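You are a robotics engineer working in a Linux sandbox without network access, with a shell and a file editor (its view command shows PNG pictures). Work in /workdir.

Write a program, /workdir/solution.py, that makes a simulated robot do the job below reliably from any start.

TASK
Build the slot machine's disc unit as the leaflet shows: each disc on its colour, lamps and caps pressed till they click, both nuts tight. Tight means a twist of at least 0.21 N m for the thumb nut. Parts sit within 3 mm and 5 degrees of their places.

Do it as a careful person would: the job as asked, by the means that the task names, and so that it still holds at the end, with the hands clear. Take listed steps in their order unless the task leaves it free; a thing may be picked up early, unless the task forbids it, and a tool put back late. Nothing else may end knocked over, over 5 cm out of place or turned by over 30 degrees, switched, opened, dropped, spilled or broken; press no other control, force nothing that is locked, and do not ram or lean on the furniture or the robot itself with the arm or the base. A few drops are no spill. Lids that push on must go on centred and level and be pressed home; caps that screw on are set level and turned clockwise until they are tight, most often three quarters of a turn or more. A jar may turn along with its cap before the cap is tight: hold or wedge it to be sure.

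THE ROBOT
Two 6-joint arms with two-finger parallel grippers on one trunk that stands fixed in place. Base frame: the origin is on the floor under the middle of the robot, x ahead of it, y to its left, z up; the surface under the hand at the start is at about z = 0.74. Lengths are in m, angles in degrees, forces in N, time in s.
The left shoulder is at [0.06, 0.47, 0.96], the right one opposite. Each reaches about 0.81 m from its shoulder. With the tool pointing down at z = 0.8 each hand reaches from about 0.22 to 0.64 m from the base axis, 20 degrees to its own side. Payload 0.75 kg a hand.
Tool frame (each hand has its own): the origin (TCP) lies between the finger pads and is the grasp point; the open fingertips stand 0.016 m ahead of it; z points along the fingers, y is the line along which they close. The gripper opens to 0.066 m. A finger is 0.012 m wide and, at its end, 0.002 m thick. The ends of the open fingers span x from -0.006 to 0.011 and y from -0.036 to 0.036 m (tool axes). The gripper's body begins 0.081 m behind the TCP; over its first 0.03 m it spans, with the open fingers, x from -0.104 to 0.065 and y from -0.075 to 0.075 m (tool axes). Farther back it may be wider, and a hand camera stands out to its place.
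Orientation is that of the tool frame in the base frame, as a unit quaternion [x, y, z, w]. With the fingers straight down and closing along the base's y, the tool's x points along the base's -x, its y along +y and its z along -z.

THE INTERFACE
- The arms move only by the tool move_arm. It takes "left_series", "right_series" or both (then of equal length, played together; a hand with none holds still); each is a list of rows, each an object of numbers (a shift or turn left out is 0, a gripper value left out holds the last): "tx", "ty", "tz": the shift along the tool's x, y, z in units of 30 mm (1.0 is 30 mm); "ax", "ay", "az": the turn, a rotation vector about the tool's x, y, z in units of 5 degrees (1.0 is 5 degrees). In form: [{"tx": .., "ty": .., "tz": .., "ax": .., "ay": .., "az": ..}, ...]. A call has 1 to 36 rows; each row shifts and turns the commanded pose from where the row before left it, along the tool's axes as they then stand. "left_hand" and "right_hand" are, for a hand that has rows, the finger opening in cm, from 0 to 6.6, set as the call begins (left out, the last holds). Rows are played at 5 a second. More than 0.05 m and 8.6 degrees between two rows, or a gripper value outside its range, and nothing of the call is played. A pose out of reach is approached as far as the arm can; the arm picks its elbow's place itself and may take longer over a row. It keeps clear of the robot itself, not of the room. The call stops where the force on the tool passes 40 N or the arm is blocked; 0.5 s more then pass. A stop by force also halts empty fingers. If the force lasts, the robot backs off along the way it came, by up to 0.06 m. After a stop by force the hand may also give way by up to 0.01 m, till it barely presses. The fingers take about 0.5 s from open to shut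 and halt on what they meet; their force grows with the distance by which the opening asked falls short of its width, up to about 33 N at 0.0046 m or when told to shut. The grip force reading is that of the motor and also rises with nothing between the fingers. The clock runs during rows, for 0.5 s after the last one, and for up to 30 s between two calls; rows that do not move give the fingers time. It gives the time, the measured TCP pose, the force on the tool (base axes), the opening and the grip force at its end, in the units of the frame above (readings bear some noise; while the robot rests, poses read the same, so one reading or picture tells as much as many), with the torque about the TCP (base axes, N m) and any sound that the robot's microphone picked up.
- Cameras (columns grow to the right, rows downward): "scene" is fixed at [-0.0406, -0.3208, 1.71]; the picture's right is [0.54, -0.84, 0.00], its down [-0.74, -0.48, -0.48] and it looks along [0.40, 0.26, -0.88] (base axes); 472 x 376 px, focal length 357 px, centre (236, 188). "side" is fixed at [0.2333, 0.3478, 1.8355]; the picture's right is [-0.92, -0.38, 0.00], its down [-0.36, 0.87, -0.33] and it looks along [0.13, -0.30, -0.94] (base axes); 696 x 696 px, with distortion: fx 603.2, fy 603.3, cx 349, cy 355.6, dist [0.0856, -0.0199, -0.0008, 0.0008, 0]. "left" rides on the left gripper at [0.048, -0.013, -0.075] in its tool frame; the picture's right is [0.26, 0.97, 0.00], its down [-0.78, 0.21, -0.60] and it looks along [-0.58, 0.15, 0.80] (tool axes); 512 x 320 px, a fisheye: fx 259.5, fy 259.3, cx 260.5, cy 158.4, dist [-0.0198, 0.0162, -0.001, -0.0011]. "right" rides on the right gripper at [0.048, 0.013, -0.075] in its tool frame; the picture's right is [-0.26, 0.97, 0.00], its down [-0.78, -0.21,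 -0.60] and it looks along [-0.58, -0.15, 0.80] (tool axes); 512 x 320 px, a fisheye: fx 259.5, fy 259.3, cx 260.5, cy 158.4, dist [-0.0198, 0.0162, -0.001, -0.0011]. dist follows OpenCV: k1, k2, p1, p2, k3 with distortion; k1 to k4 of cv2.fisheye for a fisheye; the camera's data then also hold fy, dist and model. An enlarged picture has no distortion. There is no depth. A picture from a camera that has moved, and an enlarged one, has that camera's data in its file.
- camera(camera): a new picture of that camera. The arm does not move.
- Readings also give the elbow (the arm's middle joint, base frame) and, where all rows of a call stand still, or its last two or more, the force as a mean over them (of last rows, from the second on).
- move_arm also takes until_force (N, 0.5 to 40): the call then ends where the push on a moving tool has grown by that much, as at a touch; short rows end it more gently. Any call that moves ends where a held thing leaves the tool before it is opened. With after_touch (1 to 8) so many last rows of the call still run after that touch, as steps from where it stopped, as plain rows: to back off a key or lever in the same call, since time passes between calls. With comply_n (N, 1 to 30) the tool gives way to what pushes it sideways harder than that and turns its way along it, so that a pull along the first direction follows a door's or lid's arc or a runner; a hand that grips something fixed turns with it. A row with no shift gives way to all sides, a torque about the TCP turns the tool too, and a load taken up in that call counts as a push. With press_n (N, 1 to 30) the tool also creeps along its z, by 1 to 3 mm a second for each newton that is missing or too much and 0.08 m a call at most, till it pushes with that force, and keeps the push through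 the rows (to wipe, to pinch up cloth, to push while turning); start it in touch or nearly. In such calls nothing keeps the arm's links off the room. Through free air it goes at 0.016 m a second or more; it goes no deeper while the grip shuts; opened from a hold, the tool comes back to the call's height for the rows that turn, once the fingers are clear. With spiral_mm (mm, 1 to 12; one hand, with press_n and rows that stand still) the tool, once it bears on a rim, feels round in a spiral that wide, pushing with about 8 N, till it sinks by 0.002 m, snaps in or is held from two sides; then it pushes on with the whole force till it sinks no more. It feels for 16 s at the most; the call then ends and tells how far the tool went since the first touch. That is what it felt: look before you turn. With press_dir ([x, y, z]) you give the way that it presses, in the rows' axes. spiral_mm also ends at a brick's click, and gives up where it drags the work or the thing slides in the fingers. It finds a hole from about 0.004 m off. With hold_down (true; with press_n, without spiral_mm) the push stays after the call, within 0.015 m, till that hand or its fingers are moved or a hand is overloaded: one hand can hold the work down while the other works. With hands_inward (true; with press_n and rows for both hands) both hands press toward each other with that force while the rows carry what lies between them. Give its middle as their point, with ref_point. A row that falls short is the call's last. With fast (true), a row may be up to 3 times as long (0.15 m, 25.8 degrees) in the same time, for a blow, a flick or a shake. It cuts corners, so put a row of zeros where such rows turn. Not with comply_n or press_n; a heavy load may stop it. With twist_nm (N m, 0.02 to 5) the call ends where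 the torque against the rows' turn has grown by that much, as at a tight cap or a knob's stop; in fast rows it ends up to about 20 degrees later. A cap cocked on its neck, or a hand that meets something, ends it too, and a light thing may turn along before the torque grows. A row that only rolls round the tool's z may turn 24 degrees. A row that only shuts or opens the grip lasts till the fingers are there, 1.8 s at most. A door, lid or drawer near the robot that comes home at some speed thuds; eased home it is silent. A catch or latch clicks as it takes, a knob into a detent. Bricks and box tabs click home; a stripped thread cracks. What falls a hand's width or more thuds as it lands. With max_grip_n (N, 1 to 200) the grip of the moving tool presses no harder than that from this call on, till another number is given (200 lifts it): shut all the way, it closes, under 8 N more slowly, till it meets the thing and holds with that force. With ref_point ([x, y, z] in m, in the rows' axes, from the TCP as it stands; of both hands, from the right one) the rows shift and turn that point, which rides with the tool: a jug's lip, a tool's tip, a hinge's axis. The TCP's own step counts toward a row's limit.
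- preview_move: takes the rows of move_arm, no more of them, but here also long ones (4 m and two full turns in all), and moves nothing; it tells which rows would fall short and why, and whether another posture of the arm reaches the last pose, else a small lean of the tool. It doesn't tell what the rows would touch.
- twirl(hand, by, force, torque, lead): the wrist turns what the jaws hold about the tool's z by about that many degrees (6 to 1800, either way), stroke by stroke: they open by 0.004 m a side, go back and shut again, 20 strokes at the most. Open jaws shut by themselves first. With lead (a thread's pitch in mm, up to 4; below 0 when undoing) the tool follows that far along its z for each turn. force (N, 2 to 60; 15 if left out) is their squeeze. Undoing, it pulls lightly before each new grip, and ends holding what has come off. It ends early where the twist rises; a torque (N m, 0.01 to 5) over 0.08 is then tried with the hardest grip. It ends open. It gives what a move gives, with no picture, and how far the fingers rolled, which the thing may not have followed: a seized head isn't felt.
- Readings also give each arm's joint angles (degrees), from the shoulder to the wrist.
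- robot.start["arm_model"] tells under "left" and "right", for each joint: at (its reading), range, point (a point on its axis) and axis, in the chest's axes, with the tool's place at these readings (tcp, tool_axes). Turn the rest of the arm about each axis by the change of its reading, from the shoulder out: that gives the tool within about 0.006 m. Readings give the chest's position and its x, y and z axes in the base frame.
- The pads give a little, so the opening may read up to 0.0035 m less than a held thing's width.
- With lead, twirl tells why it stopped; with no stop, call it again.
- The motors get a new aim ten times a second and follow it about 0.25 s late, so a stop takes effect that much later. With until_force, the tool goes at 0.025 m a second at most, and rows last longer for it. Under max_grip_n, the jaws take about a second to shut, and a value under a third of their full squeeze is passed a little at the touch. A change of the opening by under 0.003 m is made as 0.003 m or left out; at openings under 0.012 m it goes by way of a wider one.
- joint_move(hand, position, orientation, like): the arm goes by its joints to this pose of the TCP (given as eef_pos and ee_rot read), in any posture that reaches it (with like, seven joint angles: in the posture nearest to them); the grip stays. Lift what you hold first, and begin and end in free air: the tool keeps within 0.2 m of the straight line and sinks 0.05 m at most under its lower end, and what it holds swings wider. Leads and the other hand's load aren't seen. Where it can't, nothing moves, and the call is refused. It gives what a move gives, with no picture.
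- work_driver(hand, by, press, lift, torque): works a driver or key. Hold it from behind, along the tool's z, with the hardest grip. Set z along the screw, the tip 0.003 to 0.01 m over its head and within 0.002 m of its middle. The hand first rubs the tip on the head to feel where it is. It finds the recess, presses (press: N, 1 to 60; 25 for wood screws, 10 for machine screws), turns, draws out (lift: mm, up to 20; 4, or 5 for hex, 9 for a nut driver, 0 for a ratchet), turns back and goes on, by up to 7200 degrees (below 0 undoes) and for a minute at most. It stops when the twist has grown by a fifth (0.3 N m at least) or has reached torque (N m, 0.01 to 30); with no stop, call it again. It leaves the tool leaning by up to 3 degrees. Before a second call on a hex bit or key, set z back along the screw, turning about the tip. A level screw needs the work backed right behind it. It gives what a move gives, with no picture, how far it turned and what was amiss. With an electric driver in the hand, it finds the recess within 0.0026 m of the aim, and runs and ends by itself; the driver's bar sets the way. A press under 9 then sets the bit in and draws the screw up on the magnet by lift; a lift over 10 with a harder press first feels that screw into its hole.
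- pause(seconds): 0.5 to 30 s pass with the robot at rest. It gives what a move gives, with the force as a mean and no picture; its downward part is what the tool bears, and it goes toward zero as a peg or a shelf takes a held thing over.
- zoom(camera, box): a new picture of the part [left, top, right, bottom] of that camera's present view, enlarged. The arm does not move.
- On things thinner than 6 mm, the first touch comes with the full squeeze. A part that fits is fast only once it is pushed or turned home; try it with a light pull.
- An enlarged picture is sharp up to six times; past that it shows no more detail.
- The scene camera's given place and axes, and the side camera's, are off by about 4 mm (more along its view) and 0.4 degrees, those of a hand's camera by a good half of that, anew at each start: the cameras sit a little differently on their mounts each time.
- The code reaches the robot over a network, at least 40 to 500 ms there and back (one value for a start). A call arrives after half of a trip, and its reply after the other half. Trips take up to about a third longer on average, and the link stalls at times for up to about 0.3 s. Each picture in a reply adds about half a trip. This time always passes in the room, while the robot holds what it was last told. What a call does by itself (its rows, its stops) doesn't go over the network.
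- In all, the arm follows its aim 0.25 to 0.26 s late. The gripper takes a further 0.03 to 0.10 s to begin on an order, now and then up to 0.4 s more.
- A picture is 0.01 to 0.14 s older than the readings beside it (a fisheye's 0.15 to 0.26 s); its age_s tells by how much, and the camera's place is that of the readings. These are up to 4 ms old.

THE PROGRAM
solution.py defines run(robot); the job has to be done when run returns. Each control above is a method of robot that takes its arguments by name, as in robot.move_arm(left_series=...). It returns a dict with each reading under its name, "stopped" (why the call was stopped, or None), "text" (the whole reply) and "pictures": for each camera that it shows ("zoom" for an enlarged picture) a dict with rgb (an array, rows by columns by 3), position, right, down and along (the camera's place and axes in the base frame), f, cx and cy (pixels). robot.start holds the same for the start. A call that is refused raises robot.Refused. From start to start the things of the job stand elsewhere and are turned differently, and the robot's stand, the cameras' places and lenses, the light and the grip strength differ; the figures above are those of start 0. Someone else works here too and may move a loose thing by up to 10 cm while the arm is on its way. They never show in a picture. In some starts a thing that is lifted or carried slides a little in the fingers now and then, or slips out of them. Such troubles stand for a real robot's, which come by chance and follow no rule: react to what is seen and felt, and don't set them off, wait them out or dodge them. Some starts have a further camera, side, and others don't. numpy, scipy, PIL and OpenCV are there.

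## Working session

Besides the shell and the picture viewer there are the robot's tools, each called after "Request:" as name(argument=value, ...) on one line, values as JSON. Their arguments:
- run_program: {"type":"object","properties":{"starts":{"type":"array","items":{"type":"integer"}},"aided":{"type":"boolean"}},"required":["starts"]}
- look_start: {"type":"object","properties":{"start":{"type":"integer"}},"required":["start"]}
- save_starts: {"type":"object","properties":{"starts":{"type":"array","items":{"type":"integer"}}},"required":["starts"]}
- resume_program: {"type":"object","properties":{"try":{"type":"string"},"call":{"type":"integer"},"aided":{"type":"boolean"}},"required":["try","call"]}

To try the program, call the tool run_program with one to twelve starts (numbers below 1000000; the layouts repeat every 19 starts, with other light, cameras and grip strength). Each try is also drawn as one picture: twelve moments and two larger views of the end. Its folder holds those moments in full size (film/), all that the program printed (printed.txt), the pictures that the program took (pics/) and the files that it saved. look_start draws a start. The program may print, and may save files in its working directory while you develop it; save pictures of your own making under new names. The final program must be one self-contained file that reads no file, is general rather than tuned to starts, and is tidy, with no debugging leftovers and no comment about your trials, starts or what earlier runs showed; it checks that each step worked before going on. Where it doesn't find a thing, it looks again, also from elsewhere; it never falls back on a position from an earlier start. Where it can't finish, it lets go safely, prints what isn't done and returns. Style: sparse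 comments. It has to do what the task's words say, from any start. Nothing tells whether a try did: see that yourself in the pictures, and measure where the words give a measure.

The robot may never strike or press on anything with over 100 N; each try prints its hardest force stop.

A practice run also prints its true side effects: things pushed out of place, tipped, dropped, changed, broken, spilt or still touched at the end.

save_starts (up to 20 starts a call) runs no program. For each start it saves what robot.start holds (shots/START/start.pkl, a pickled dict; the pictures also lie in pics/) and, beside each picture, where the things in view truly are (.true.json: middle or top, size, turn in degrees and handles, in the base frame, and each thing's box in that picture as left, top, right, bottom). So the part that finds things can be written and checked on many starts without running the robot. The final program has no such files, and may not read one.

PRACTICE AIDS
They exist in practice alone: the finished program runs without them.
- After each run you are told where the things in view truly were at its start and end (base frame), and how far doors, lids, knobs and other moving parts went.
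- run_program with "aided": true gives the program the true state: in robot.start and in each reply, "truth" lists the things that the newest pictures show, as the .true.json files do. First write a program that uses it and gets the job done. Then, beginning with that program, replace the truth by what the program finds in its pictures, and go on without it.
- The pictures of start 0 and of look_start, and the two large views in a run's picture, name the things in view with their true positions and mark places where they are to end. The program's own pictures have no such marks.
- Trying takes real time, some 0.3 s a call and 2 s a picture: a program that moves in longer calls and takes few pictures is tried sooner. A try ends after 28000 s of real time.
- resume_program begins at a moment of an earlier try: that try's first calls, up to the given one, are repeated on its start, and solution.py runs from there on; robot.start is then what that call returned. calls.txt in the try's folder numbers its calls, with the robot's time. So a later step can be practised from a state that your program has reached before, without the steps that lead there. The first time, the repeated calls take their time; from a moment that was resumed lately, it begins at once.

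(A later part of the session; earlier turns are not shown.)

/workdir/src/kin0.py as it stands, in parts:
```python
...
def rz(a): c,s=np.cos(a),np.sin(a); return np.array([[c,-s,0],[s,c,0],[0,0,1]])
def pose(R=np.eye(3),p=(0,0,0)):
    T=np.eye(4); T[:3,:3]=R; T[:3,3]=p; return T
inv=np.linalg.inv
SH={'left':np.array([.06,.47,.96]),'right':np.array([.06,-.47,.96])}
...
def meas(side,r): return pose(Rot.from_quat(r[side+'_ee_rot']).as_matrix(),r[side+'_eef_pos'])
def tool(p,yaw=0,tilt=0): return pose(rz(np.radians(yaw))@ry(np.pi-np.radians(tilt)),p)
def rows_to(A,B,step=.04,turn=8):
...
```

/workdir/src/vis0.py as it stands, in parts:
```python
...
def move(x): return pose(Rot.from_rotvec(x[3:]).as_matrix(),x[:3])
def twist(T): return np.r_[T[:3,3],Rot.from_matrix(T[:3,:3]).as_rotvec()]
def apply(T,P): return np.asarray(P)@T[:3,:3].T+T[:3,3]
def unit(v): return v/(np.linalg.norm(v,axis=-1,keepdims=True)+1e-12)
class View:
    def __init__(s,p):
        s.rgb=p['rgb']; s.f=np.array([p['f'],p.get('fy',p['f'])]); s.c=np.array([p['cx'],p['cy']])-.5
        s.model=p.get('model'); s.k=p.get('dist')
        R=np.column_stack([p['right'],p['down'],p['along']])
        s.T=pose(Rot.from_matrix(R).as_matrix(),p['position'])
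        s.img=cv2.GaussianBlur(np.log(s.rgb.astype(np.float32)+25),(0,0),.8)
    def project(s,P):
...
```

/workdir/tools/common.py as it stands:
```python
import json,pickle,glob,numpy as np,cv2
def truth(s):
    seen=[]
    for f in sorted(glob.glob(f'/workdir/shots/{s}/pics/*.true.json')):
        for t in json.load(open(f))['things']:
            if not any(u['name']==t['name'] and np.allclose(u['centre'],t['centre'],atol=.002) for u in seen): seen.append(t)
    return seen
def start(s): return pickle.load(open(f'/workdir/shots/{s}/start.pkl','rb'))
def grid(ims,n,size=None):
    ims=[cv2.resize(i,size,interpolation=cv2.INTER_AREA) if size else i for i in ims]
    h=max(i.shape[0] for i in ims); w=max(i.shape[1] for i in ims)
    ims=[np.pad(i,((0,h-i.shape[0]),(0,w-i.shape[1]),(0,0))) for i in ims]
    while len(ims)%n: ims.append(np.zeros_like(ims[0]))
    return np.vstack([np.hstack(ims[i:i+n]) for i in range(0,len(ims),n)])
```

View /tmp/a.png

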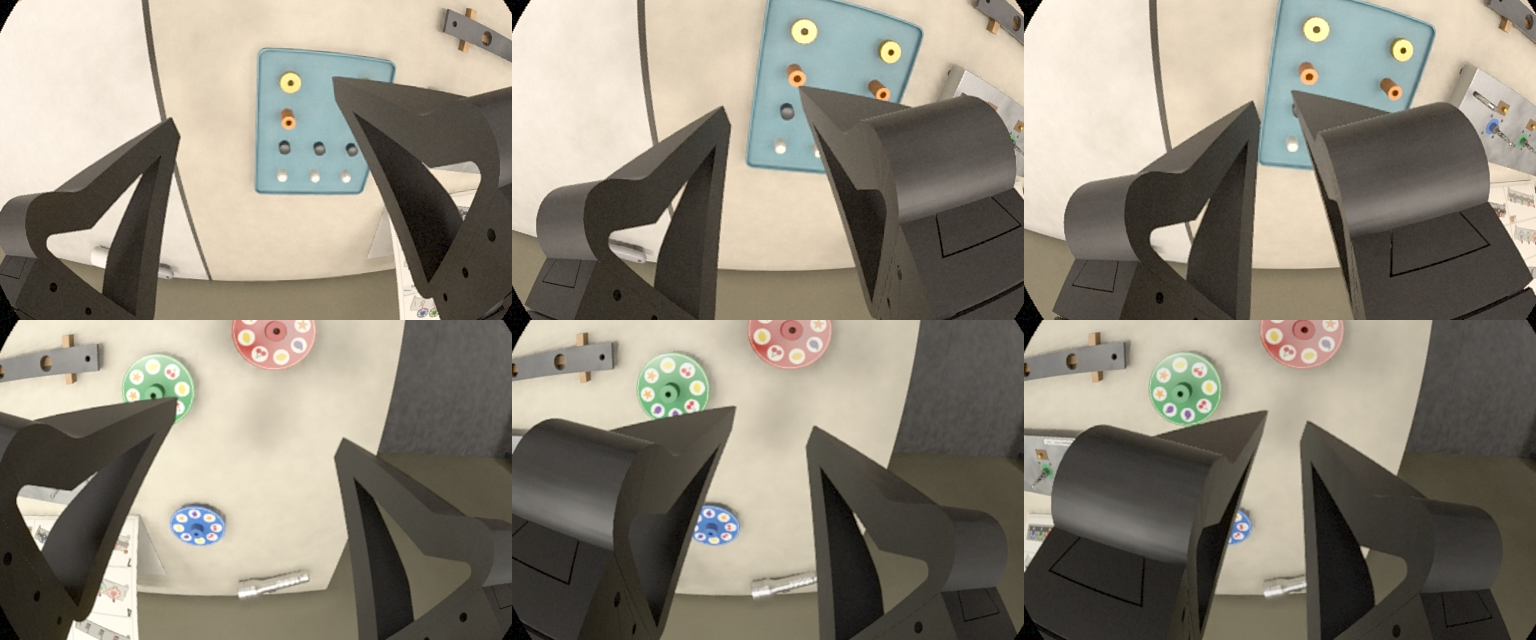

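```bash
cd /workdir; cat > src/fit0.py <<'E'
def skew(v): return np.array([[0,-v[2],v[1]],[v[2],0,-v[0]],[-v[1],v[0],0]])
def adjoint(T):
    R=T[:3,:3]; return np.block([[R,skew(T[:3,3])@R],[np.zeros((3,3)),R]])
def spread(mm,deg): return np.diag(np.r_[np.ones(3)*mm/1e3,np.radians(np.ones(3)*deg)]**2)
class Shape:
    """Edges and solids of a thing, given in mm."""
    def __init__(s): s.curves=[]; s.rods=[]; s.boxes=[]
    def circle(s,x,y,z,r):
        a=np.linspace(0,2*np.pi,int(np.clip(r*8,12,120)),endpoint=False); c,n=np.cos(a),np.sin(a)
        s.curves.append((np.c_[x+r*c,y+r*n,z+0*a]/1e3,np.c_[-n,c,0*a])); return s
    @staticmethod
    def segment(a,b):
        a,b=np.array(a,float),np.array(b,float); n=int(np.clip(np.linalg.norm(b-a)/1.5,8,70))
        t=(np.arange(n)[:,None]+.5)/n
        return (a+t*(b-a))/1e3,np.tile(unit(b-a),(n,1))
    def rect(s,x,y,z,a,b):
        c=[(x-a,y-b,z),(x+a,y-b,z),(x+a,y+b,z),(x-a,y+b,z)]
        s.curves+=[s.segment(c[i-1],c[i]) for i in range(4)]; return s
    def rod(s,x,y,r,z0,z1): s.rods.append((x,y,r,z0,z1)); return s
    def box(s,lo,hi): s.boxes.append((np.array(lo),np.array(hi))); return s
    def edges(s,eye):
        cs=list(s.curves)
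        for x,y,r,z0,z1 in s.rods:
            d=eye[:2]*1e3-(x,y); L=np.hypot(*d)
            for sg in (1,-1):
                if L>r*1.3:
                    a=np.arctan2(d[1],d[0])+sg*np.arccos(r/L); p=(x+r*np.cos(a),y+r*np.sin(a))
                    cs.append(s.segment((*p,z0),(*p,z1)))
                else: cs.append((np.zeros((0,3)),)*2)
        return np.vstack([c[0] for c in cs]),np.vstack([c[1] for c in cs]),np.repeat(np.arange(len(cs)),[len(c[0]) for c in cs])
    def hides(s,eye,P,grow=-.08):
        P=P*1e3; D=eye*1e3-P; D[np.abs(D)<1e-9]=1e-9; out=np.zeros(len(P),bool)
        a=(D[:,:2]**2).sum(1)
        for x,y,r,z0,z1 in s.rods:
            o=P[:,:2]-(x,y); b=(o*D[:,:2]).sum(1); h=b*b-a*((o*o).sum(1)-(r+grow)**2); w=np.sqrt(np.maximum(h,0))
            t0,t1=(z0-grow-P[:,2])/D[:,2],(z1+grow-P[:,2])/D[:,2]
            out|=(h>0)&(np.maximum(np.maximum((-b-w)/a,np.minimum(t0,t1)),0)<np.minimum(np.minimum((w-b)/a,np.maximum(t0,t1)),1))
        for lo,hi in s.boxes:
            t0,t1=(lo-grow-P)/D,(hi+grow-P)/D
            out|=np.maximum(np.minimum(t0,t1).max(1),0)<np.minimum(np.maximum(t0,t1).min(1),1)
        return out
def visible(view,shape,M,blocked=None,pitch=4):
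    eye=inv(M)[:3,3]; P,D,g=shape.edges(eye); Pc=apply(M,P); uv=view.project(Pc); h,w=view.rgb.shape[:2]
    ok=(Pc[:,2]>.01)&(uv>2).all(1)&(uv<(w-3,h-3)).all(1)
    if view.model=='fisheye': ok&=np.linalg.norm(uv-(w/2,h/2),axis=1)<.49*w
    i=np.flatnonzero(ok)
    i=i[np.unique(np.c_[g[i],uv[i]//pitch],axis=0,return_index=True)[1]]
    i=i[~shape.hides(eye,P[i])]
    if blocked is not None and len(i): i=i[~blocked(Pc[i],uv[i])]
    t=unit(view.project(apply(M,P[i]+D[i]*1e-4))-uv[i])
    return P[i],uv[i],np.c_[t[:,1],-t[:,0]],g[i],i
def slopes(view,uv,n,reach):
    t=np.arange(-reach-1,reach+1.01,.5); along=np.c_[-n[:,1],n[:,0]]; I=0
    for k in (-1.5,0,1.5):
        xy=(uv[:,None]+t[None,:,None]*n[:,None]+k*along[:,None]).astype(np.float32)
        I=I+cv2.remap(view.img,xy[...,0],xy[...,1],cv2.INTER_CUBIC,borderMode=cv2.BORDER_REPLICATE)/3
    G=I[:,2:]-I[:,:-2]; grey=G.mean(2)
    return t[1:-1],np.sqrt(grey**2+2*((G-grey[...,None])**2).mean(2)),I[:,1:-1].mean(2)
def nearest_edges(view,uv,n,reach):
    t,G,I=slopes(view,uv,n,reach); mid=G[:,1:-1]; S=mid/(1+.012*I[:,1:-1])
    score=np.where((mid>G[:,:-2])&(mid>=G[:,2:])&(S>1),np.sqrt(S)*np.exp(-1.5*(t[1:-1]/reach)**2),0)
    k=score.argmax(1); r=np.arange(len(k)); a,b,c=G[r,k],G[r,k+1],G[r,k+2]
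    return t[k+1]+.25*np.clip((a-c)/np.minimum(a-2*b+c,-1e-6),-1,1),np.where(score[r,k]>0,np.minimum(S[r,k]/4,1),0)
def best_shift(view,uv,n,reach):
    gx,gy=(cv2.Sobel(cv2.GaussianBlur(view.img,(0,0),1.2),cv2.CV_32F,*d,scale=1/8) for d in ((1,0),(0,1)))
    a,b,c=(gx*gx).mean(2),(gx*gy).mean(2),(gy*gy).mean(2); d=a+c+(1.5+.015*view.img.mean(2))**2
    A,B=(np.pad(m,reach) for m in ((a-c)/d,2*b/d)); S=0; k=2*reach+1
    for (u,v),(x,y) in zip(np.rint(uv).astype(int),n): S=S+A[v:v+k,u:u+k]*(x*x-y*y)+B[v:v+k,u:u+k]*2*x*y
    o=np.arange(-reach,reach+1)/reach
    v,u=np.unravel_index((S*(1-.1*(o[:,None]**2+o**2))).argmax(),S.shape)
    return np.array([u-reach,v-reach])
class Fit: pass
def fit(view,shape,M0,cov,blocked=None,search=0,start=None,reaches=(8,6,4,3,2.5,2.5)):
    x=np.zeros(6) if start is None else twist(inv(M0)@start); prior=inv(cov); out=Fit(); out.score=out.count=0; out.M=M0; out.info=np.zeros((6,6)); out.uv=np.zeros((0,2)); out.good=np.zeros(0,bool); out.cov=cov
    for step,reach in enumerate(reaches):
        P,uv,n,g,idx=visible(view,shape,M0@move(x),blocked)
        if len(P)<8: return out
        if search and not step: uv=uv+best_shift(view,uv,n,int(search))
        d,w=nearest_edges(view,uv,n,reach); goal=uv+d[:,None]*n
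        w0=w/(1+np.bincount(g,w)[g]/15)/.4**2
        for k in range(5):
            at=view.project(apply(M0@move(x),P)); r=((goal-at)*n).sum(1)
            J=np.column_stack([((view.project(apply(M0@move(x+e*1e-6),P))-at)*n).sum(1)/1e-6 for e in np.eye(6)])
            c=reach/3.5; W=w0/(1+((r if k else d)/c)**2)**2*min(1,(.7/c)**2)
            info=J.T@(J*W[:,None]); x=x+np.linalg.solve(info+prior,J.T@(W*r)-prior@x)
    out.M=M0@move(x); out.info=info; out.cov=inv(info+prior); out.good=(w>0)&(np.abs(r)<1); out.count=int(out.good.sum()); out.score=out.good.mean()
    out.uv=at; out.idx=idx; out.goal=goal; out.n=n; out.W=W; out.r=r; out.g=g
    return out
def draw(view,fits,k=1):
    im=cv2.resize(np.ascontiguousarray(view.rgb[...,::-1]),None,fx=k,fy=k,interpolation=cv2.INTER_CUBIC)
    for f in fits:
        for p,g in zip(f.uv,f.good): cv2.circle(im,tuple(int(v) for v in np.rint(((p+.5)*k-.5)*8)),6,(0,255,0) if g else (0,0,255),-1,cv2.LINE_AA,3)
    return im
E
sed -i 's/s.img=cv2.GaussianBlur(np.log(s.rgb.astype(np.float32)+25),(0,0),.8)/s.img=cv2.GaussianBlur(s.rgb.astype(np.float32),(0,0),.7)/' src/vis0.py
cat src/kin0.py - > solution.py <<'E'
def run(robot):
    log=[]; pics=[]; cmd={}; last=[robot.start]
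    tr=robot.start['truth']
    get=lambda n:[t for t in tr if t['name']==n]
    ch=get('disc chassis')[0]
    c=np.array(ch['centre']); u=rz(np.radians(ch['yaw']))[:,0]; u*=np.sign(u[1])
    def rec(tag,side,r):
        last[0]=r; log.append((tag,side,cmd[side].copy(),{a:b for a,b in r.items() if a not in('pictures','truth','text')}))
        if r['stopped']: print(tag,r['stopped'])
    def jm(side,T):
        r=robot.joint_move(hand=side,position=T[:3,3].tolist(),orientation=Rot.from_matrix(T[:3,:3]).as_quat().tolist()); cmd[side]=T; rec('jm',side,r)
    def go(tag,side,T,**k):
        r=robot.move_arm(**{side+'_series':rows_to(cmd[side],T)+[{}]*2},**k); cmd[side]=T; rec(tag,side,r); return r
    def pic(side,box=None):
        r=robot.zoom(camera=side,box=box) if box else robot.camera(camera=side)
        p=dict(list(r['pictures'].values())[0]); p['rgb']=cv2.imencode('.png',p['rgb'])[1]; pics.append((side,len(log)-1,box,p))
    def at(side,p,tilt,dyaw=0):
        d=p-SH[side]; yaw=np.degrees(np.arctan2(d[1],d[0]))
        while np.linalg.norm(p-tool(p,yaw,tilt)[:3,2]*.2-SH[side])>.58: tilt+=2
        return tool(p,yaw,tilt)@pose(rz(np.radians(-dyaw)))
    home={'left':tool([.33,.42,1.0],-10),'right':tool([.33,-.42,1.0],10)}
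    for side in SH: jm(side,home[side])
    for side,sg in (('right',-1),('left',1)):
        for w in (1.5,3,6.6):
            go('grip',side,home[side],**{side+'_hand':w}); pic(side,[156,20,356,220])
        for a,dx,z,dyaw,tilt in [(.12,0,.93,0,0),(.12,0,.86,0,0),(.11,-.02,.87,0,10),(.11,-.02,.87,-70,10),(.11,-.02,.87,70,10),(.11,-.02,.87,0,10),(.11,-.02,.92,0,20),(0,-.03,.88,0,20),(0,-.05,.93,0,10),(.2,-.15,.95,0,0),(.25,-.2,.9,0,10)]:
            p=c+u*a*sg+[dx,0,0]; p[2]=z
            go('view',side,at(side,p,tilt,dyaw)); pic(side,[130,0,390,260])
        pic(side)
        for n in (['lamp','hub cap','spacer','thumb nut'] if side=='right' else ['fruit disc','window bar']):
            t=min(get(n),key=lambda t:abs(np.linalg.norm(t['centre']-SH[side])-.45)); p=np.array(t['centre'])
            if n=='window bar': v=rz(np.radians(t['yaw']))[:,0]; p+=v*np.sign(v[1])*.14
            p[2]=.9; go('x',side,at(side,p,0))
            for tilt in (0,20):
                p[2]=.815 if side=='right' else .85
                go(n,side,at(side,p+(SH[side]-p)*[.06,.06,0],tilt)); pic(side,[176,0,336,160] if side=='right' else [130,0,390,260])
            p[2]=.9; go('x',side,at(side,p,0))
        go('home',side,home[side])
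    r=go('far','left',tool([.75,.45,1.0])); print({k:v for k,v in r.items() if k not in ('text','truth') and 'right' not in k})
    pickle.dump((log,pics,tr),open('log.pkl','wb'))
E
```

```text
(no output)
```

Request:
run_program(starts=[1,4,7], aided=true)

```text
start 1: the program ran to its end; ended at 129 s after 99 calls; force stops 0; side effects: none; picture: runs/005_start1/film.png
truly, at the start (base frame, m): disc chassis middle [0.459, 0.101, 0.781], turned -85.0 degrees; fruit disc middle [0.387, 0.534, 0.755], turned -45.0 degrees; fruit disc middle [0.451, 0.385, 0.755], turned -171.0 degrees; fruit disc middle [0.669, 0.403, 0.755], turned 39.0 degrees; window bar middle [0.295, 0.173, 0.757], turned -77.0 degrees; spacer middle [0.515, -0.178, 0.758], turned -95.0 degrees; spacer middle [0.506, -0.281, 0.758], turned -95.0 degrees; lamp middle [0.614, -0.186, 0.753], turned -95.0 degrees; hub cap middle [0.564, -0.182, 0.752], turned -95.0 degrees; lamp middle [0.61, -0.237, 0.753], turned -95.0 degrees; hub cap middle [0.56, -0.233, 0.752], turned -95.0 degrees; lamp middle [0.606, -0.289, 0.753], turned -95.0 degrees; hub cap middle [0.556, -0.285, 0.752], turned -95.0 degrees; thumb nut middle [0.465, -0.174, 0.751], turned -95.0 degrees; thumb nut middle [0.457, -0.277, 0.751], turned -95.0 degrees; wooden rest middle [0.295, 0.173, 0.747], turned -77.0 degrees
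truly, at the end (base frame, m): disc chassis middle [0.459, 0.101, 0.781], turned -85.0 degrees; fruit disc middle [0.387, 0.534, 0.755], turned -45.0 degrees; fruit disc middle [0.451, 0.385, 0.755], turned -171.0 degrees; fruit disc middle [0.669, 0.403, 0.755], turned 39.0 degrees; window bar middle [0.295, 0.173, 0.757], turned -77.0 degrees; spacer middle [0.515, -0.178, 0.758], turned -95.0 degrees; spacer middle [0.506, -0.281, 0.758], turned -95.0 degrees; lamp middle [0.614, -0.186, 0.753], turned -95.0 degrees; hub cap middle [0.564, -0.182, 0.752], turned -95.0 degrees; lamp middle [0.61, -0.237, 0.753], turned -95.0 degrees; hub cap middle [0.56, -0.233, 0.752], turned -95.0 degrees; lamp middle [0.606, -0.289, 0.753], turned -95.0 degrees; hub cap middle [0.556, -0.285, 0.752], turned -95.0 degrees; thumb nut middle [0.465, -0.174, 0.751], turned -95.0 degrees; thumb nut middle [0.457, -0.277, 0.751], turned -95.0 degrees; torch middle [0.78, 0.599, 0.762], turned -69.0 degrees
{'stopped': None, 't': 128.8, 'left_eef_pos': [0.6168, 0.4392, 0.9831], 'left_ee_rot': [0.031, 0.999, 0.001, -0.014], 'left_force': [4.9, -0.9, 0.0], 'left_moment': [-0.05, 0.06, -0.04], 'left_grip_width': 0.066, 'left_grasp_force': 0.0, 'left_joint angles': [3.2, 55.4, 0.0, 14.8, -0.1, 111.4, -0.4], 'left_elbow': [0.34, 0.454, 1.0808], 'left hand out of reach, approached as far as the arm can': 'row 8 (row 8: the arm is stretched; short by 0.019 m and 0.0 degrees)', "left joints allow a turn about the tool's z of": [170.0, -170.0], 'chest position': [-0.0, -0.0001, 0.9599], 'chest axes': [[1.0, 0.0, 0.0], [0.0, 1.0, 0.0], [0.0, 0.0, 1.0]], 'pictures': {}}

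start 4: the program ran to its end; ended at 110 s after 99 calls; force stops 0; side effects: none; picture: runs/005_start4/film.png
truly, at the start (base frame, m): disc chassis middle [0.495, -0.019, 0.781], turned -96.0 degrees; fruit disc middle [0.425, 0.4, 0.755], turned -100.0 degrees; fruit disc middle [0.373, 0.257, 0.755], turned -66.0 degrees; fruit disc middle [0.616, 0.385, 0.755], turned -153.0 degrees; window bar middle [0.3, -0.04, 0.757], turned -101.0 degrees; spacer middle [0.406, -0.341, 0.758], turned -107.0 degrees; spacer middle [0.375, -0.441, 0.758], turned -107.0 degrees; lamp middle [0.501, -0.371, 0.753], turned -107.0 degrees; hub cap middle [0.453, -0.356, 0.752], turned -107.0 degrees; lamp middle [0.486, -0.421, 0.753], turned -107.0 degrees; hub cap middle [0.438, -0.406, 0.752], turned -107.0 degrees; lamp middle [0.47, -0.471, 0.753], turned -107.0 degrees; hub cap middle [0.422, -0.456, 0.752], turned -107.0 degrees; thumb nut middle [0.358, -0.326, 0.751], turned -107.0 degrees; thumb nut middle [0.327, -0.426, 0.751], turned -107.0 degrees; wooden rest middle [0.3, -0.04, 0.747], turned -101.0 degrees
truly, at the end (base frame, m): disc chassis middle [0.495, -0.019, 0.781], turned -96.0 degrees; fruit disc middle [0.425, 0.4, 0.755], turned -100.0 degrees; fruit disc middle [0.373, 0.257, 0.755], turned -66.0 degrees; fruit disc middle [0.616, 0.385, 0.755], turned -153.0 degrees; window bar middle [0.3, -0.04, 0.757], turned -101.0 degrees; spacer middle [0.406, -0.341, 0.758], turned -107.0 degrees; spacer middle [0.375, -0.441, 0.758], turned -107.0 degrees; lamp middle [0.501, -0.371, 0.753], turned -107.0 degrees; hub cap middle [0.453, -0.356, 0.752], turned -107.0 degrees; lamp middle [0.486, -0.421, 0.753], turned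 -107.0 degrees; hub cap middle [0.438, -0.406, 0.752], turned -107.0 degrees; lamp middle [0.47, -0.471, 0.753], turned -107.0 degrees; hub cap middle [0.422, -0.456, 0.752], turned -107.0 degrees; thumb nut middle [0.358, -0.326, 0.751], turned -107.0 degrees; thumb nut middle [0.327, -0.426, 0.751], turned -107.0 degrees; parts tray middle [0.414, -0.398, 0.746], turned -107.0 degrees
{'stopped': None, 't': 110.2, 'left_eef_pos': [0.614, 0.4392, 0.9898], 'left_ee_rot': [0.032, 0.999, 0.001, -0.014], 'left_force': [-3.6, -0.6, 0.5], 'left_moment': [0.04, -0.12, -0.09], 'left_grip_width': 0.066, 'left_grasp_force': 0.0, 'left_joint angles': [3.2, 55.2, 0.0, 13.8, -0.2, 112.6, -0.6], 'left_elbow': [0.34, 0.4539, 1.082], 'left hand out of reach, approached as far as the arm can': 'row 8 (row 8: the arm is stretched; short by 0.02 m and 0.0 degrees)', "left joints allow a turn about the tool's z of": [170.0, -170.0], 'chest position': [0.0001, -0.0, 0.9599], 'chest axes': [[1.0, 0.0, 0.0], [0.0, 1.0, 0.0], [0.0, 0.0, 1.0]], 'pictures': {}}

start 7: the program ran to its end; ended at 142 s after 99 calls; force stops 0; side effects: none; picture: runs/005_start7/film.png
truly, at the start (base frame, m): disc chassis middle [0.493, 0.049, 0.781], turned -98.0 degrees; fruit disc middle [0.541, 0.521, 0.755], turned 116.0 degrees; fruit disc middle [0.457, 0.363, 0.755], turned -58.0 degrees; fruit disc middle [0.668, 0.346, 0.755], turned -29.0 degrees; window bar middle [0.287, 0.039, 0.757], turned -101.0 degrees; spacer middle [0.389, -0.282, 0.758], turned -103.0 degrees; spacer middle [0.366, -0.384, 0.758], turned -103.0 degrees; lamp middle [0.486, -0.304, 0.753], turned -103.0 degrees; hub cap middle [0.438, -0.293, 0.752], turned -103.0 degrees; lamp middle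 [0.475, -0.355, 0.753], turned -103.0 degrees; hub cap middle [0.426, -0.344, 0.752], turned -103.0 degrees; lamp middle [0.464, -0.405, 0.753], turned -103.0 degrees; hub cap middle [0.415, -0.394, 0.752], turned -103.0 degrees; thumb nut middle [0.34, -0.271, 0.751], turned -103.0 degrees; thumb nut middle [0.317, -0.373, 0.751], turned -103.0 degrees; parts tray middle [0.402, -0.338, 0.746], turned -103.0 degrees
truly, at the end (base frame, m): disc chassis middle [0.493, 0.049, 0.781], turned -98.0 degrees; fruit disc middle [0.541, 0.521, 0.755], turned 116.0 degrees; fruit disc middle [0.457, 0.363, 0.755], turned -58.0 degrees; fruit disc middle [0.668, 0.346, 0.755], turned -29.0 degrees; window bar middle [0.287, 0.039, 0.757], turned -101.0 degrees; spacer middle [0.389, -0.282, 0.758], turned -103.0 degrees; spacer middle [0.366, -0.384, 0.758], turned -103.0 degrees; lamp middle [0.486, -0.304, 0.753], turned -103.0 degrees; hub cap middle [0.438, -0.293, 0.752], turned -103.0 degrees; lamp middle [0.475, -0.355, 0.753], turned -103.0 degrees; hub cap middle [0.426, -0.344, 0.752], turned -103.0 degrees; lamp middle [0.464, -0.405, 0.753], turned -103.0 degrees; hub cap middle [0.415, -0.394, 0.752], turned -103.0 degrees; thumb nut middle [0.34, -0.271, 0.751], turned -103.0 degrees; thumb nut middle [0.317, -0.373, 0.751], turned -103.0 degrees; parts tray middle [0.402, -0.338, 0.746], turned -103.0 degrees
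{'stopped': None, 't': 142.0, 'left_eef_pos': [0.6138, 0.4371, 0.9901], 'left_ee_rot': [0.034, 0.999, 0.0, -0.011], 'left_force': [-9.2, 0.2, -1.8], 'left_moment': [0.04, -0.06, -0.06], 'left_grip_width': 0.066, 'left_grasp_force': 0.1, 'left_joint angles': [3.4, 53.0, 0.0, 18.2, -0.1, 110.1, -0.6], 'left_elbow': [0.335, 0.4539, 1.093], 'left hand out of reach, approached as far as the arm can': 'row 8 (row 8: the arm is stretched; short by 0.021 m and 0.0 degrees)', "left joints allow a turn about the tool's z of": [170.0, -170.0], 'chest position': [0.0001, 0.0001, 0.9602], 'chest axes': [[1.0, 0.0, 0.0], [0.0, 1.0, 0.0], [0.0, 0.0, 1.0]], 'pictures': {}}
```

```bash
ls /workdir/runs
```

```text
002_start0
003_start0
004_start9
005_start1
005_start4
005_start7
```

```bash
cd /workdir
cat > tools/cal.py <<'E'
import sys; sys.path.insert(0,'/workdir/tools')
from common import *
for f in ('kin0','vis0','fit0'): exec(open(f'/workdir/src/{f}.py').read())
def load(s):
    log,pics,tr=pickle.load(open(f'/workdir/runs/005_start{s}/log.pkl','rb')); out=[]
    for side,i,box,p in pics:
        p=dict(p); p['rgb']=cv2.imdecode(p['rgb'],1); v=View(p); v.side=side; v.tag=log[i][0]; v.r=log[i][3]; v.box=box; v.cmd=log[i][2]; out.append(v)
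    return out,tr
def mount(side):
    s=1 if side=='left' else -1
    p=np.array([.048296,-.012941*s,-.075]); a=np.radians(36.87)
    along=rz(np.radians(-15*s))@[-np.sin(a),0,np.cos(a)]; right=rz(np.radians(-15*s))@[0,1,0]
    return pose(np.c_[right,np.cross(along,right),along],p)
E
python3 - <<'E'
exec(open('tools/cal.py').read())
for side in SH:
    X=[twist(inv(mount(side))@inv(meas(side,v.r))@v.T) for s in (1,4,7) for v in load(s)[0] if v.side==side]
    print(np.mean(X,0)*[1e3,1e3,1e3,57.3,57.3,57.3],np.std(X,0)*[1e3,1e3,1e3,57.3,57.3,57.3]); print(mount(side)@move(np.mean(X,0)))
V,tr=load(4)
cv2.imwrite('/tmp/a.png',grid([v.rgb[...,::-1] for v in V if v.tag not in('view','grip')],4))
E
```

```text
[ 0.0529  0.5535  0.5885  0.2195 -0.0784  0.0994] [0.1604 0.153  0.1481 0.0732 0.0503 0.0795]
[[ 0.2567 -0.7754 -0.5769  0.0475]
 [ 0.9665  0.206   0.1532 -0.0127]
 [ 0.0001 -0.5969  0.8023 -0.0749]
 [ 0.      0.      0.      1.    ]]
[-0.1946  1.3096  0.1829  0.2274  0.1362 -0.1727] [0.1455 0.1705 0.1432 0.0557 0.0574 0.0912]
[[-0.2551 -0.7758 -0.5771  0.0472]
 [ 0.9669 -0.2048 -0.1522  0.0125]
 [-0.0001 -0.5968  0.8024 -0.0756]
 [ 0.      0.      0.      1.    ]]
```

View /tmp/a.png

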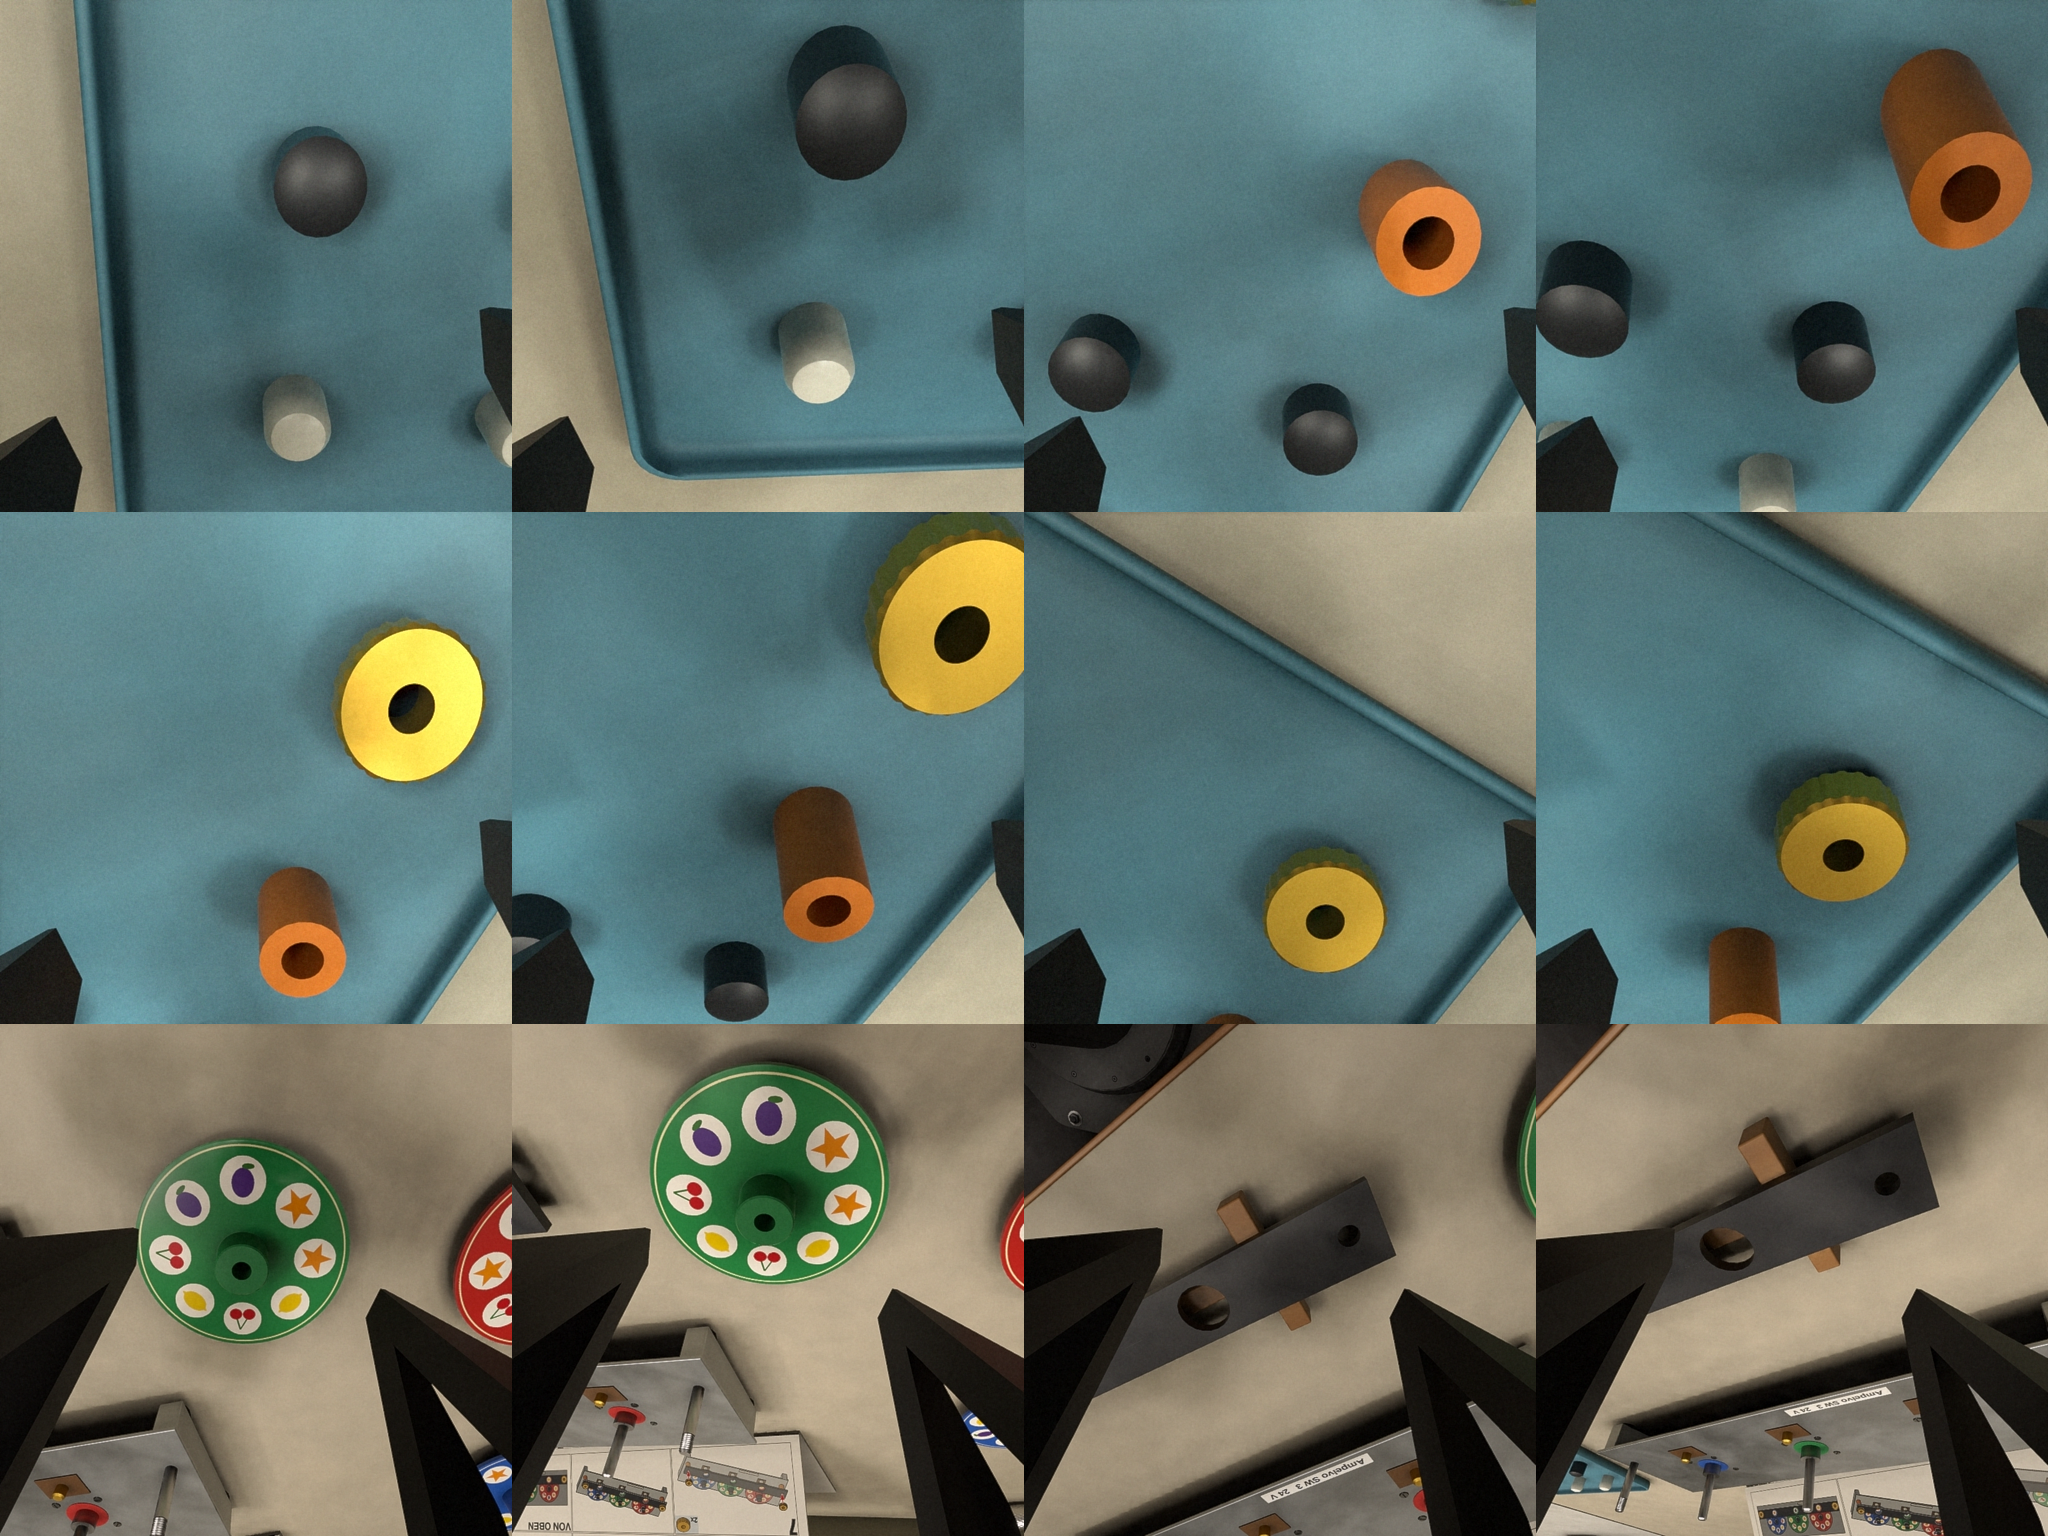

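```bash
cd /workdir; cat >> tools/cal.py <<'E'
def mount(side):
    if side=='left': return pose(Rot.from_matrix([[0.2567,-0.7754,-0.5769],[0.9665,0.206,0.1532],[0.0001,-0.5969,0.8023]]).as_matrix(),[.0475,-.0127,-.0749])
    return pose(Rot.from_matrix([[-0.2551,-0.7758,-0.5771],[0.9669,-0.2048,-0.1522],[-0.0001,-0.5968,0.8024]]).as_matrix(),[.0472,.0125,-.0756])
U=np.array([1e3,1e3,1e3,57.3,57.3,57.3])
def dark_fingers(v):
    m=(v.img.max(2)<55).astype(np.uint8); m=cv2.morphologyEx(m,cv2.MORPH_OPEN,np.ones((5,5))); n,l=cv2.connectedComponents(m)
    k=set(l[-1])|set(l[300:,0])|set(l[300:,-1]); k.discard(0); m=cv2.dilate(np.isin(l,list(k)).astype(np.uint8),np.ones((9,9)))
    return lambda P,uv: m[uv[:,1].astype(int),uv[:,0].astype(int)]>0
def refine(make,d,free,items,rounds=3):
    "items: list of [view,M0,cov,blocked,Mstart]"
    for it in range(rounds):
        sh=make(**d); H=np.eye(len(free))*.1; b=np.zeros(len(free)); fits=[]
        alt=[make(**{**d,k:d[k]+1e-4}) for k in free]
        for I in items:
            v,M0,cov,bl,Ms=I; f=fit(v,sh,M0,cov,bl,start=Ms,reaches=(6,5,4) if it<rounds-2 else (4,3,2.5)); I[4]=f.M; fits.append(f)
            if f.count<15: continue
            eye=inv(f.M)[:3,3]; P=sh.edges(eye)[0]; P0=P[f.idx]
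            Jx=np.column_stack([((v.project(apply(f.M@move(e*1e-6),P0))-f.uv)*f.n).sum(1)/1e-6 for e in np.eye(6)])
            Ps=[a.edges(eye)[0] for a in alt]
            Jd=np.column_stack([((v.project(apply(f.M,p[f.idx]))-f.uv)*f.n).sum(1)/1e-4 if len(p)==len(P) else 0*f.r for p in Ps])
            W=f.W[:,None]; pr=inv(cov); A=inv(Jx.T@(W*Jx)+pr); B=Jd.T@(W*Jx); x=twist(inv(M0)@f.M)
            H+=Jd.T@(W*Jd)-B@A@B.T; b+=Jd.T@(f.W*f.r)-B@A@(Jx.T@(f.W*f.r)-pr@x)
        for k,e in zip(free,np.linalg.solve(H,b)): d[k]+=float(e)
    print(' '.join('%s=%.2f(%.2f)'%(k,d[k],s) for k,s in zip(free,np.sqrt(np.diag(inv(H))))))
    return fits
CH=dict(ax=110,ay=4,py=-30,pw=15.1,ph=10.1,pz=1,s=15.56,sr=2.8,sz=.3,sx=186,sy=-30,ha=48.2,hs=48.2,hp=8,rr=14.05,rz_=.2,rc=8.05,hc=10,ra=4.01,rs=4.01,rp=3.55,ta=3.01,ts=3.01,tp=2.8,L=200,W=65)
def chassis(ax,ay,py,pw,ph,pz,s,sr,sz,sx,sy,ha,hs,hp,rr,rz_,rc,hc,ra,rs,rp,ta,ts,tp,L,W):
    S=Shape().rect(0,0,0,L,W)
    for x in (-ax,0,ax):
        S.circle(x,ay,rz_,rr).circle(x,ay,hc,rc).rod(x,ay,rc,0,hc).rod(x,ay,ra,hc,ha-1).circle(x,ay,ha,ta).rect(x,py,pz,pw,ph).rod(x,py,rp,pz,hp-.7).circle(x,py,hp,tp)
        for a in (-s,s):
            for b in (-s,s): S.circle(x+a,ay+b,sz,sr)
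    for x in (-sx,sx): S.rod(x,sy,rs,0,hs-1).circle(x,sy,hs,ts)
    return S
E
cat > /tmp/t.py <<'E'
exec(open('tools/cal.py').read())
items=[]; sh=chassis(**CH); t0=time.time(); meta=[]
for s in (1,4,7):
    V,tr=load(s); ch=[t for t in tr if t['name']=='disc chassis'][0]; W=pose(rz(np.radians(ch['yaw'])),[*ch['centre'][:2],.775])
    for v in V:
        if v.tag!='view': continue
        M0=inv(v.T)@W; A=adjoint(inv(M0)); cov=A@spread(10,4)@A.T; bl=dark_fingers(v)
        f=max((fit(v,sh,M0,cov,bl,search=50,start=move([0,0,z,0,0,a])@M0,reaches=(14,10,8,6,4,3,2.5)) for a in (-.05,0,.05) for z in (-.005,.005)),key=lambda f:f.count)
        print(s,v.side[0],'%.2f'%f.score,f.count,end=' | ')
        if f.score>.35: items.append([v,M0,cov,bl,f.M]); meta.append((s,W))
print(time.time()-t0)
fits=refine(chassis,CH,[k for k in CH if k!='ax'],items,6)
print(np.round([f.score for f in fits],2))
pickle.dump([(s,W,I[0].side,I[0].r,I[0].T,f.M,f.info,f.score,I[0].model) for (s,W),I,f in zip(meta,items,fits)],open('/tmp/chfits.pkl','wb'))
cv2.imwrite('/tmp/a.png',grid([draw(items[i][0],[fits[i]]) for i in (2,16,30)],3))
E
python3 /tmp/t.py
```

```text
1 r 0.83 338 | 1 r 0.76 261 | 1 r 0.79 377 | 1 r 0.78 335 | 1 r 0.78 579 | 1 r 0.79 383 | 1 r 0.83 421 | 1 r 0.76 414 | 1 r 0.81 418 | 1 r 0.92 540 | 1 r 0.94 500 | 1 r 0.89 323 | 1 l 0.83 288 | 1 l 0.80 295 | 1 l 0.70 265 | 1 l 0.81 559 | 1 l 0.78 285 | 1 l 0.76 279 | 1 l 0.83 341 | 1 l 0.81 363 | 1 l 0.85 415 | 1 l 0.93 421 | 1 l 0.95 390 | 1 l 0.91 269 | 4 r 0.92 341 | 4 r 0.71 284 | 4 r 0.69 313 | 4 r 0.81 312 | 4 r 0.78 531 | 4 r 0.67 324 | 4 r 0.88 370 | 4 r 0.82 366 | 4 r 0.90 473 | 4 r 0.94 524 | 4 r 0.95 499 | 4 r 0.90 308 | 4 l 0.83 369 | 4 l 0.64 252 | 4 l 0.74 288 | 4 l 0.82 546 | 4 l 0.74 271 | 4 l 0.76 291 | 4 l 0.84 406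 | 4 l 0.77 297 | 4 l 0.85 374 | 4 l 0.92 414 | 4 l 0.93 347 | 4 l 0.91 249 | 7 r 0.81 296 | 7 r 0.69 290 | 7 r 0.76 395 | 7 r 0.77 277 | 7 r 0.76 507 | 7 r 0.70 369 | 7 r 0.85 397 | 7 r 0.82 384 | 7 r 0.85 419 | 7 r 0.94 484 | 7 r 0.96 410 | 7 r 0.88 308 | 7 l 0.87 364 | 7 l 0.79 318 | 7 l 0.77 302 | 7 l 0.77 498 | 7 l 0.78 263 | 7 l 0.77 295 | 7 l 0.81 425 | 7 l 0.77 307 | 7 l 0.85 461 | 7 l 0.90 342 | 7 l 0.95 311 | 7 l 0.91 221 | 31.97074031829834
ay=3.06(0.01) py=-30.95(0.01) pw=15.15(0.01) ph=10.11(0.00) pz=1.18(0.02) s=15.51(0.00) sr=2.96(0.00) sz=0.74(0.02) sx=185.11(0.02) sy=-30.89(0.02) ha=48.92(0.02) hs=46.69(0.05) hp=9.81(0.03) rr=14.54(0.01) rz_=0.68(0.02) rc=7.93(0.01) hc=10.49(0.02) ra=3.97(0.01) rs=3.98(0.01) rp=3.96(0.01) ta=3.87(0.01) ts=2.99(0.01) tp=2.78(0.01) L=199.54(0.02) W=65.05(0.01)
[0.98 0.98 0.96 0.96 0.98 0.96 0.96 0.95 0.96 0.92 0.89 0.91 0.99 0.98 0.99 0.96 0.93 0.98 0.98 0.96 0.93 0.95 0.95 0.96 0.96 0.98 0.97 0.96 0.97 0.98 0.94 0.95 0.93 0.96 0.87 0.91 0.98 0.97 0.94
 0.97 0.95 0.94 0.96 0.97 0.91 0.97 0.97 0.92 0.98 0.98 0.98 0.97 0.97 0.97 0.99 0.99 0.98 0.98 0.86 0.89 0.99 0.97 0.97 0.98 0.98 0.97 0.98 0.97 0.93 0.95 0.92 0.93]
```

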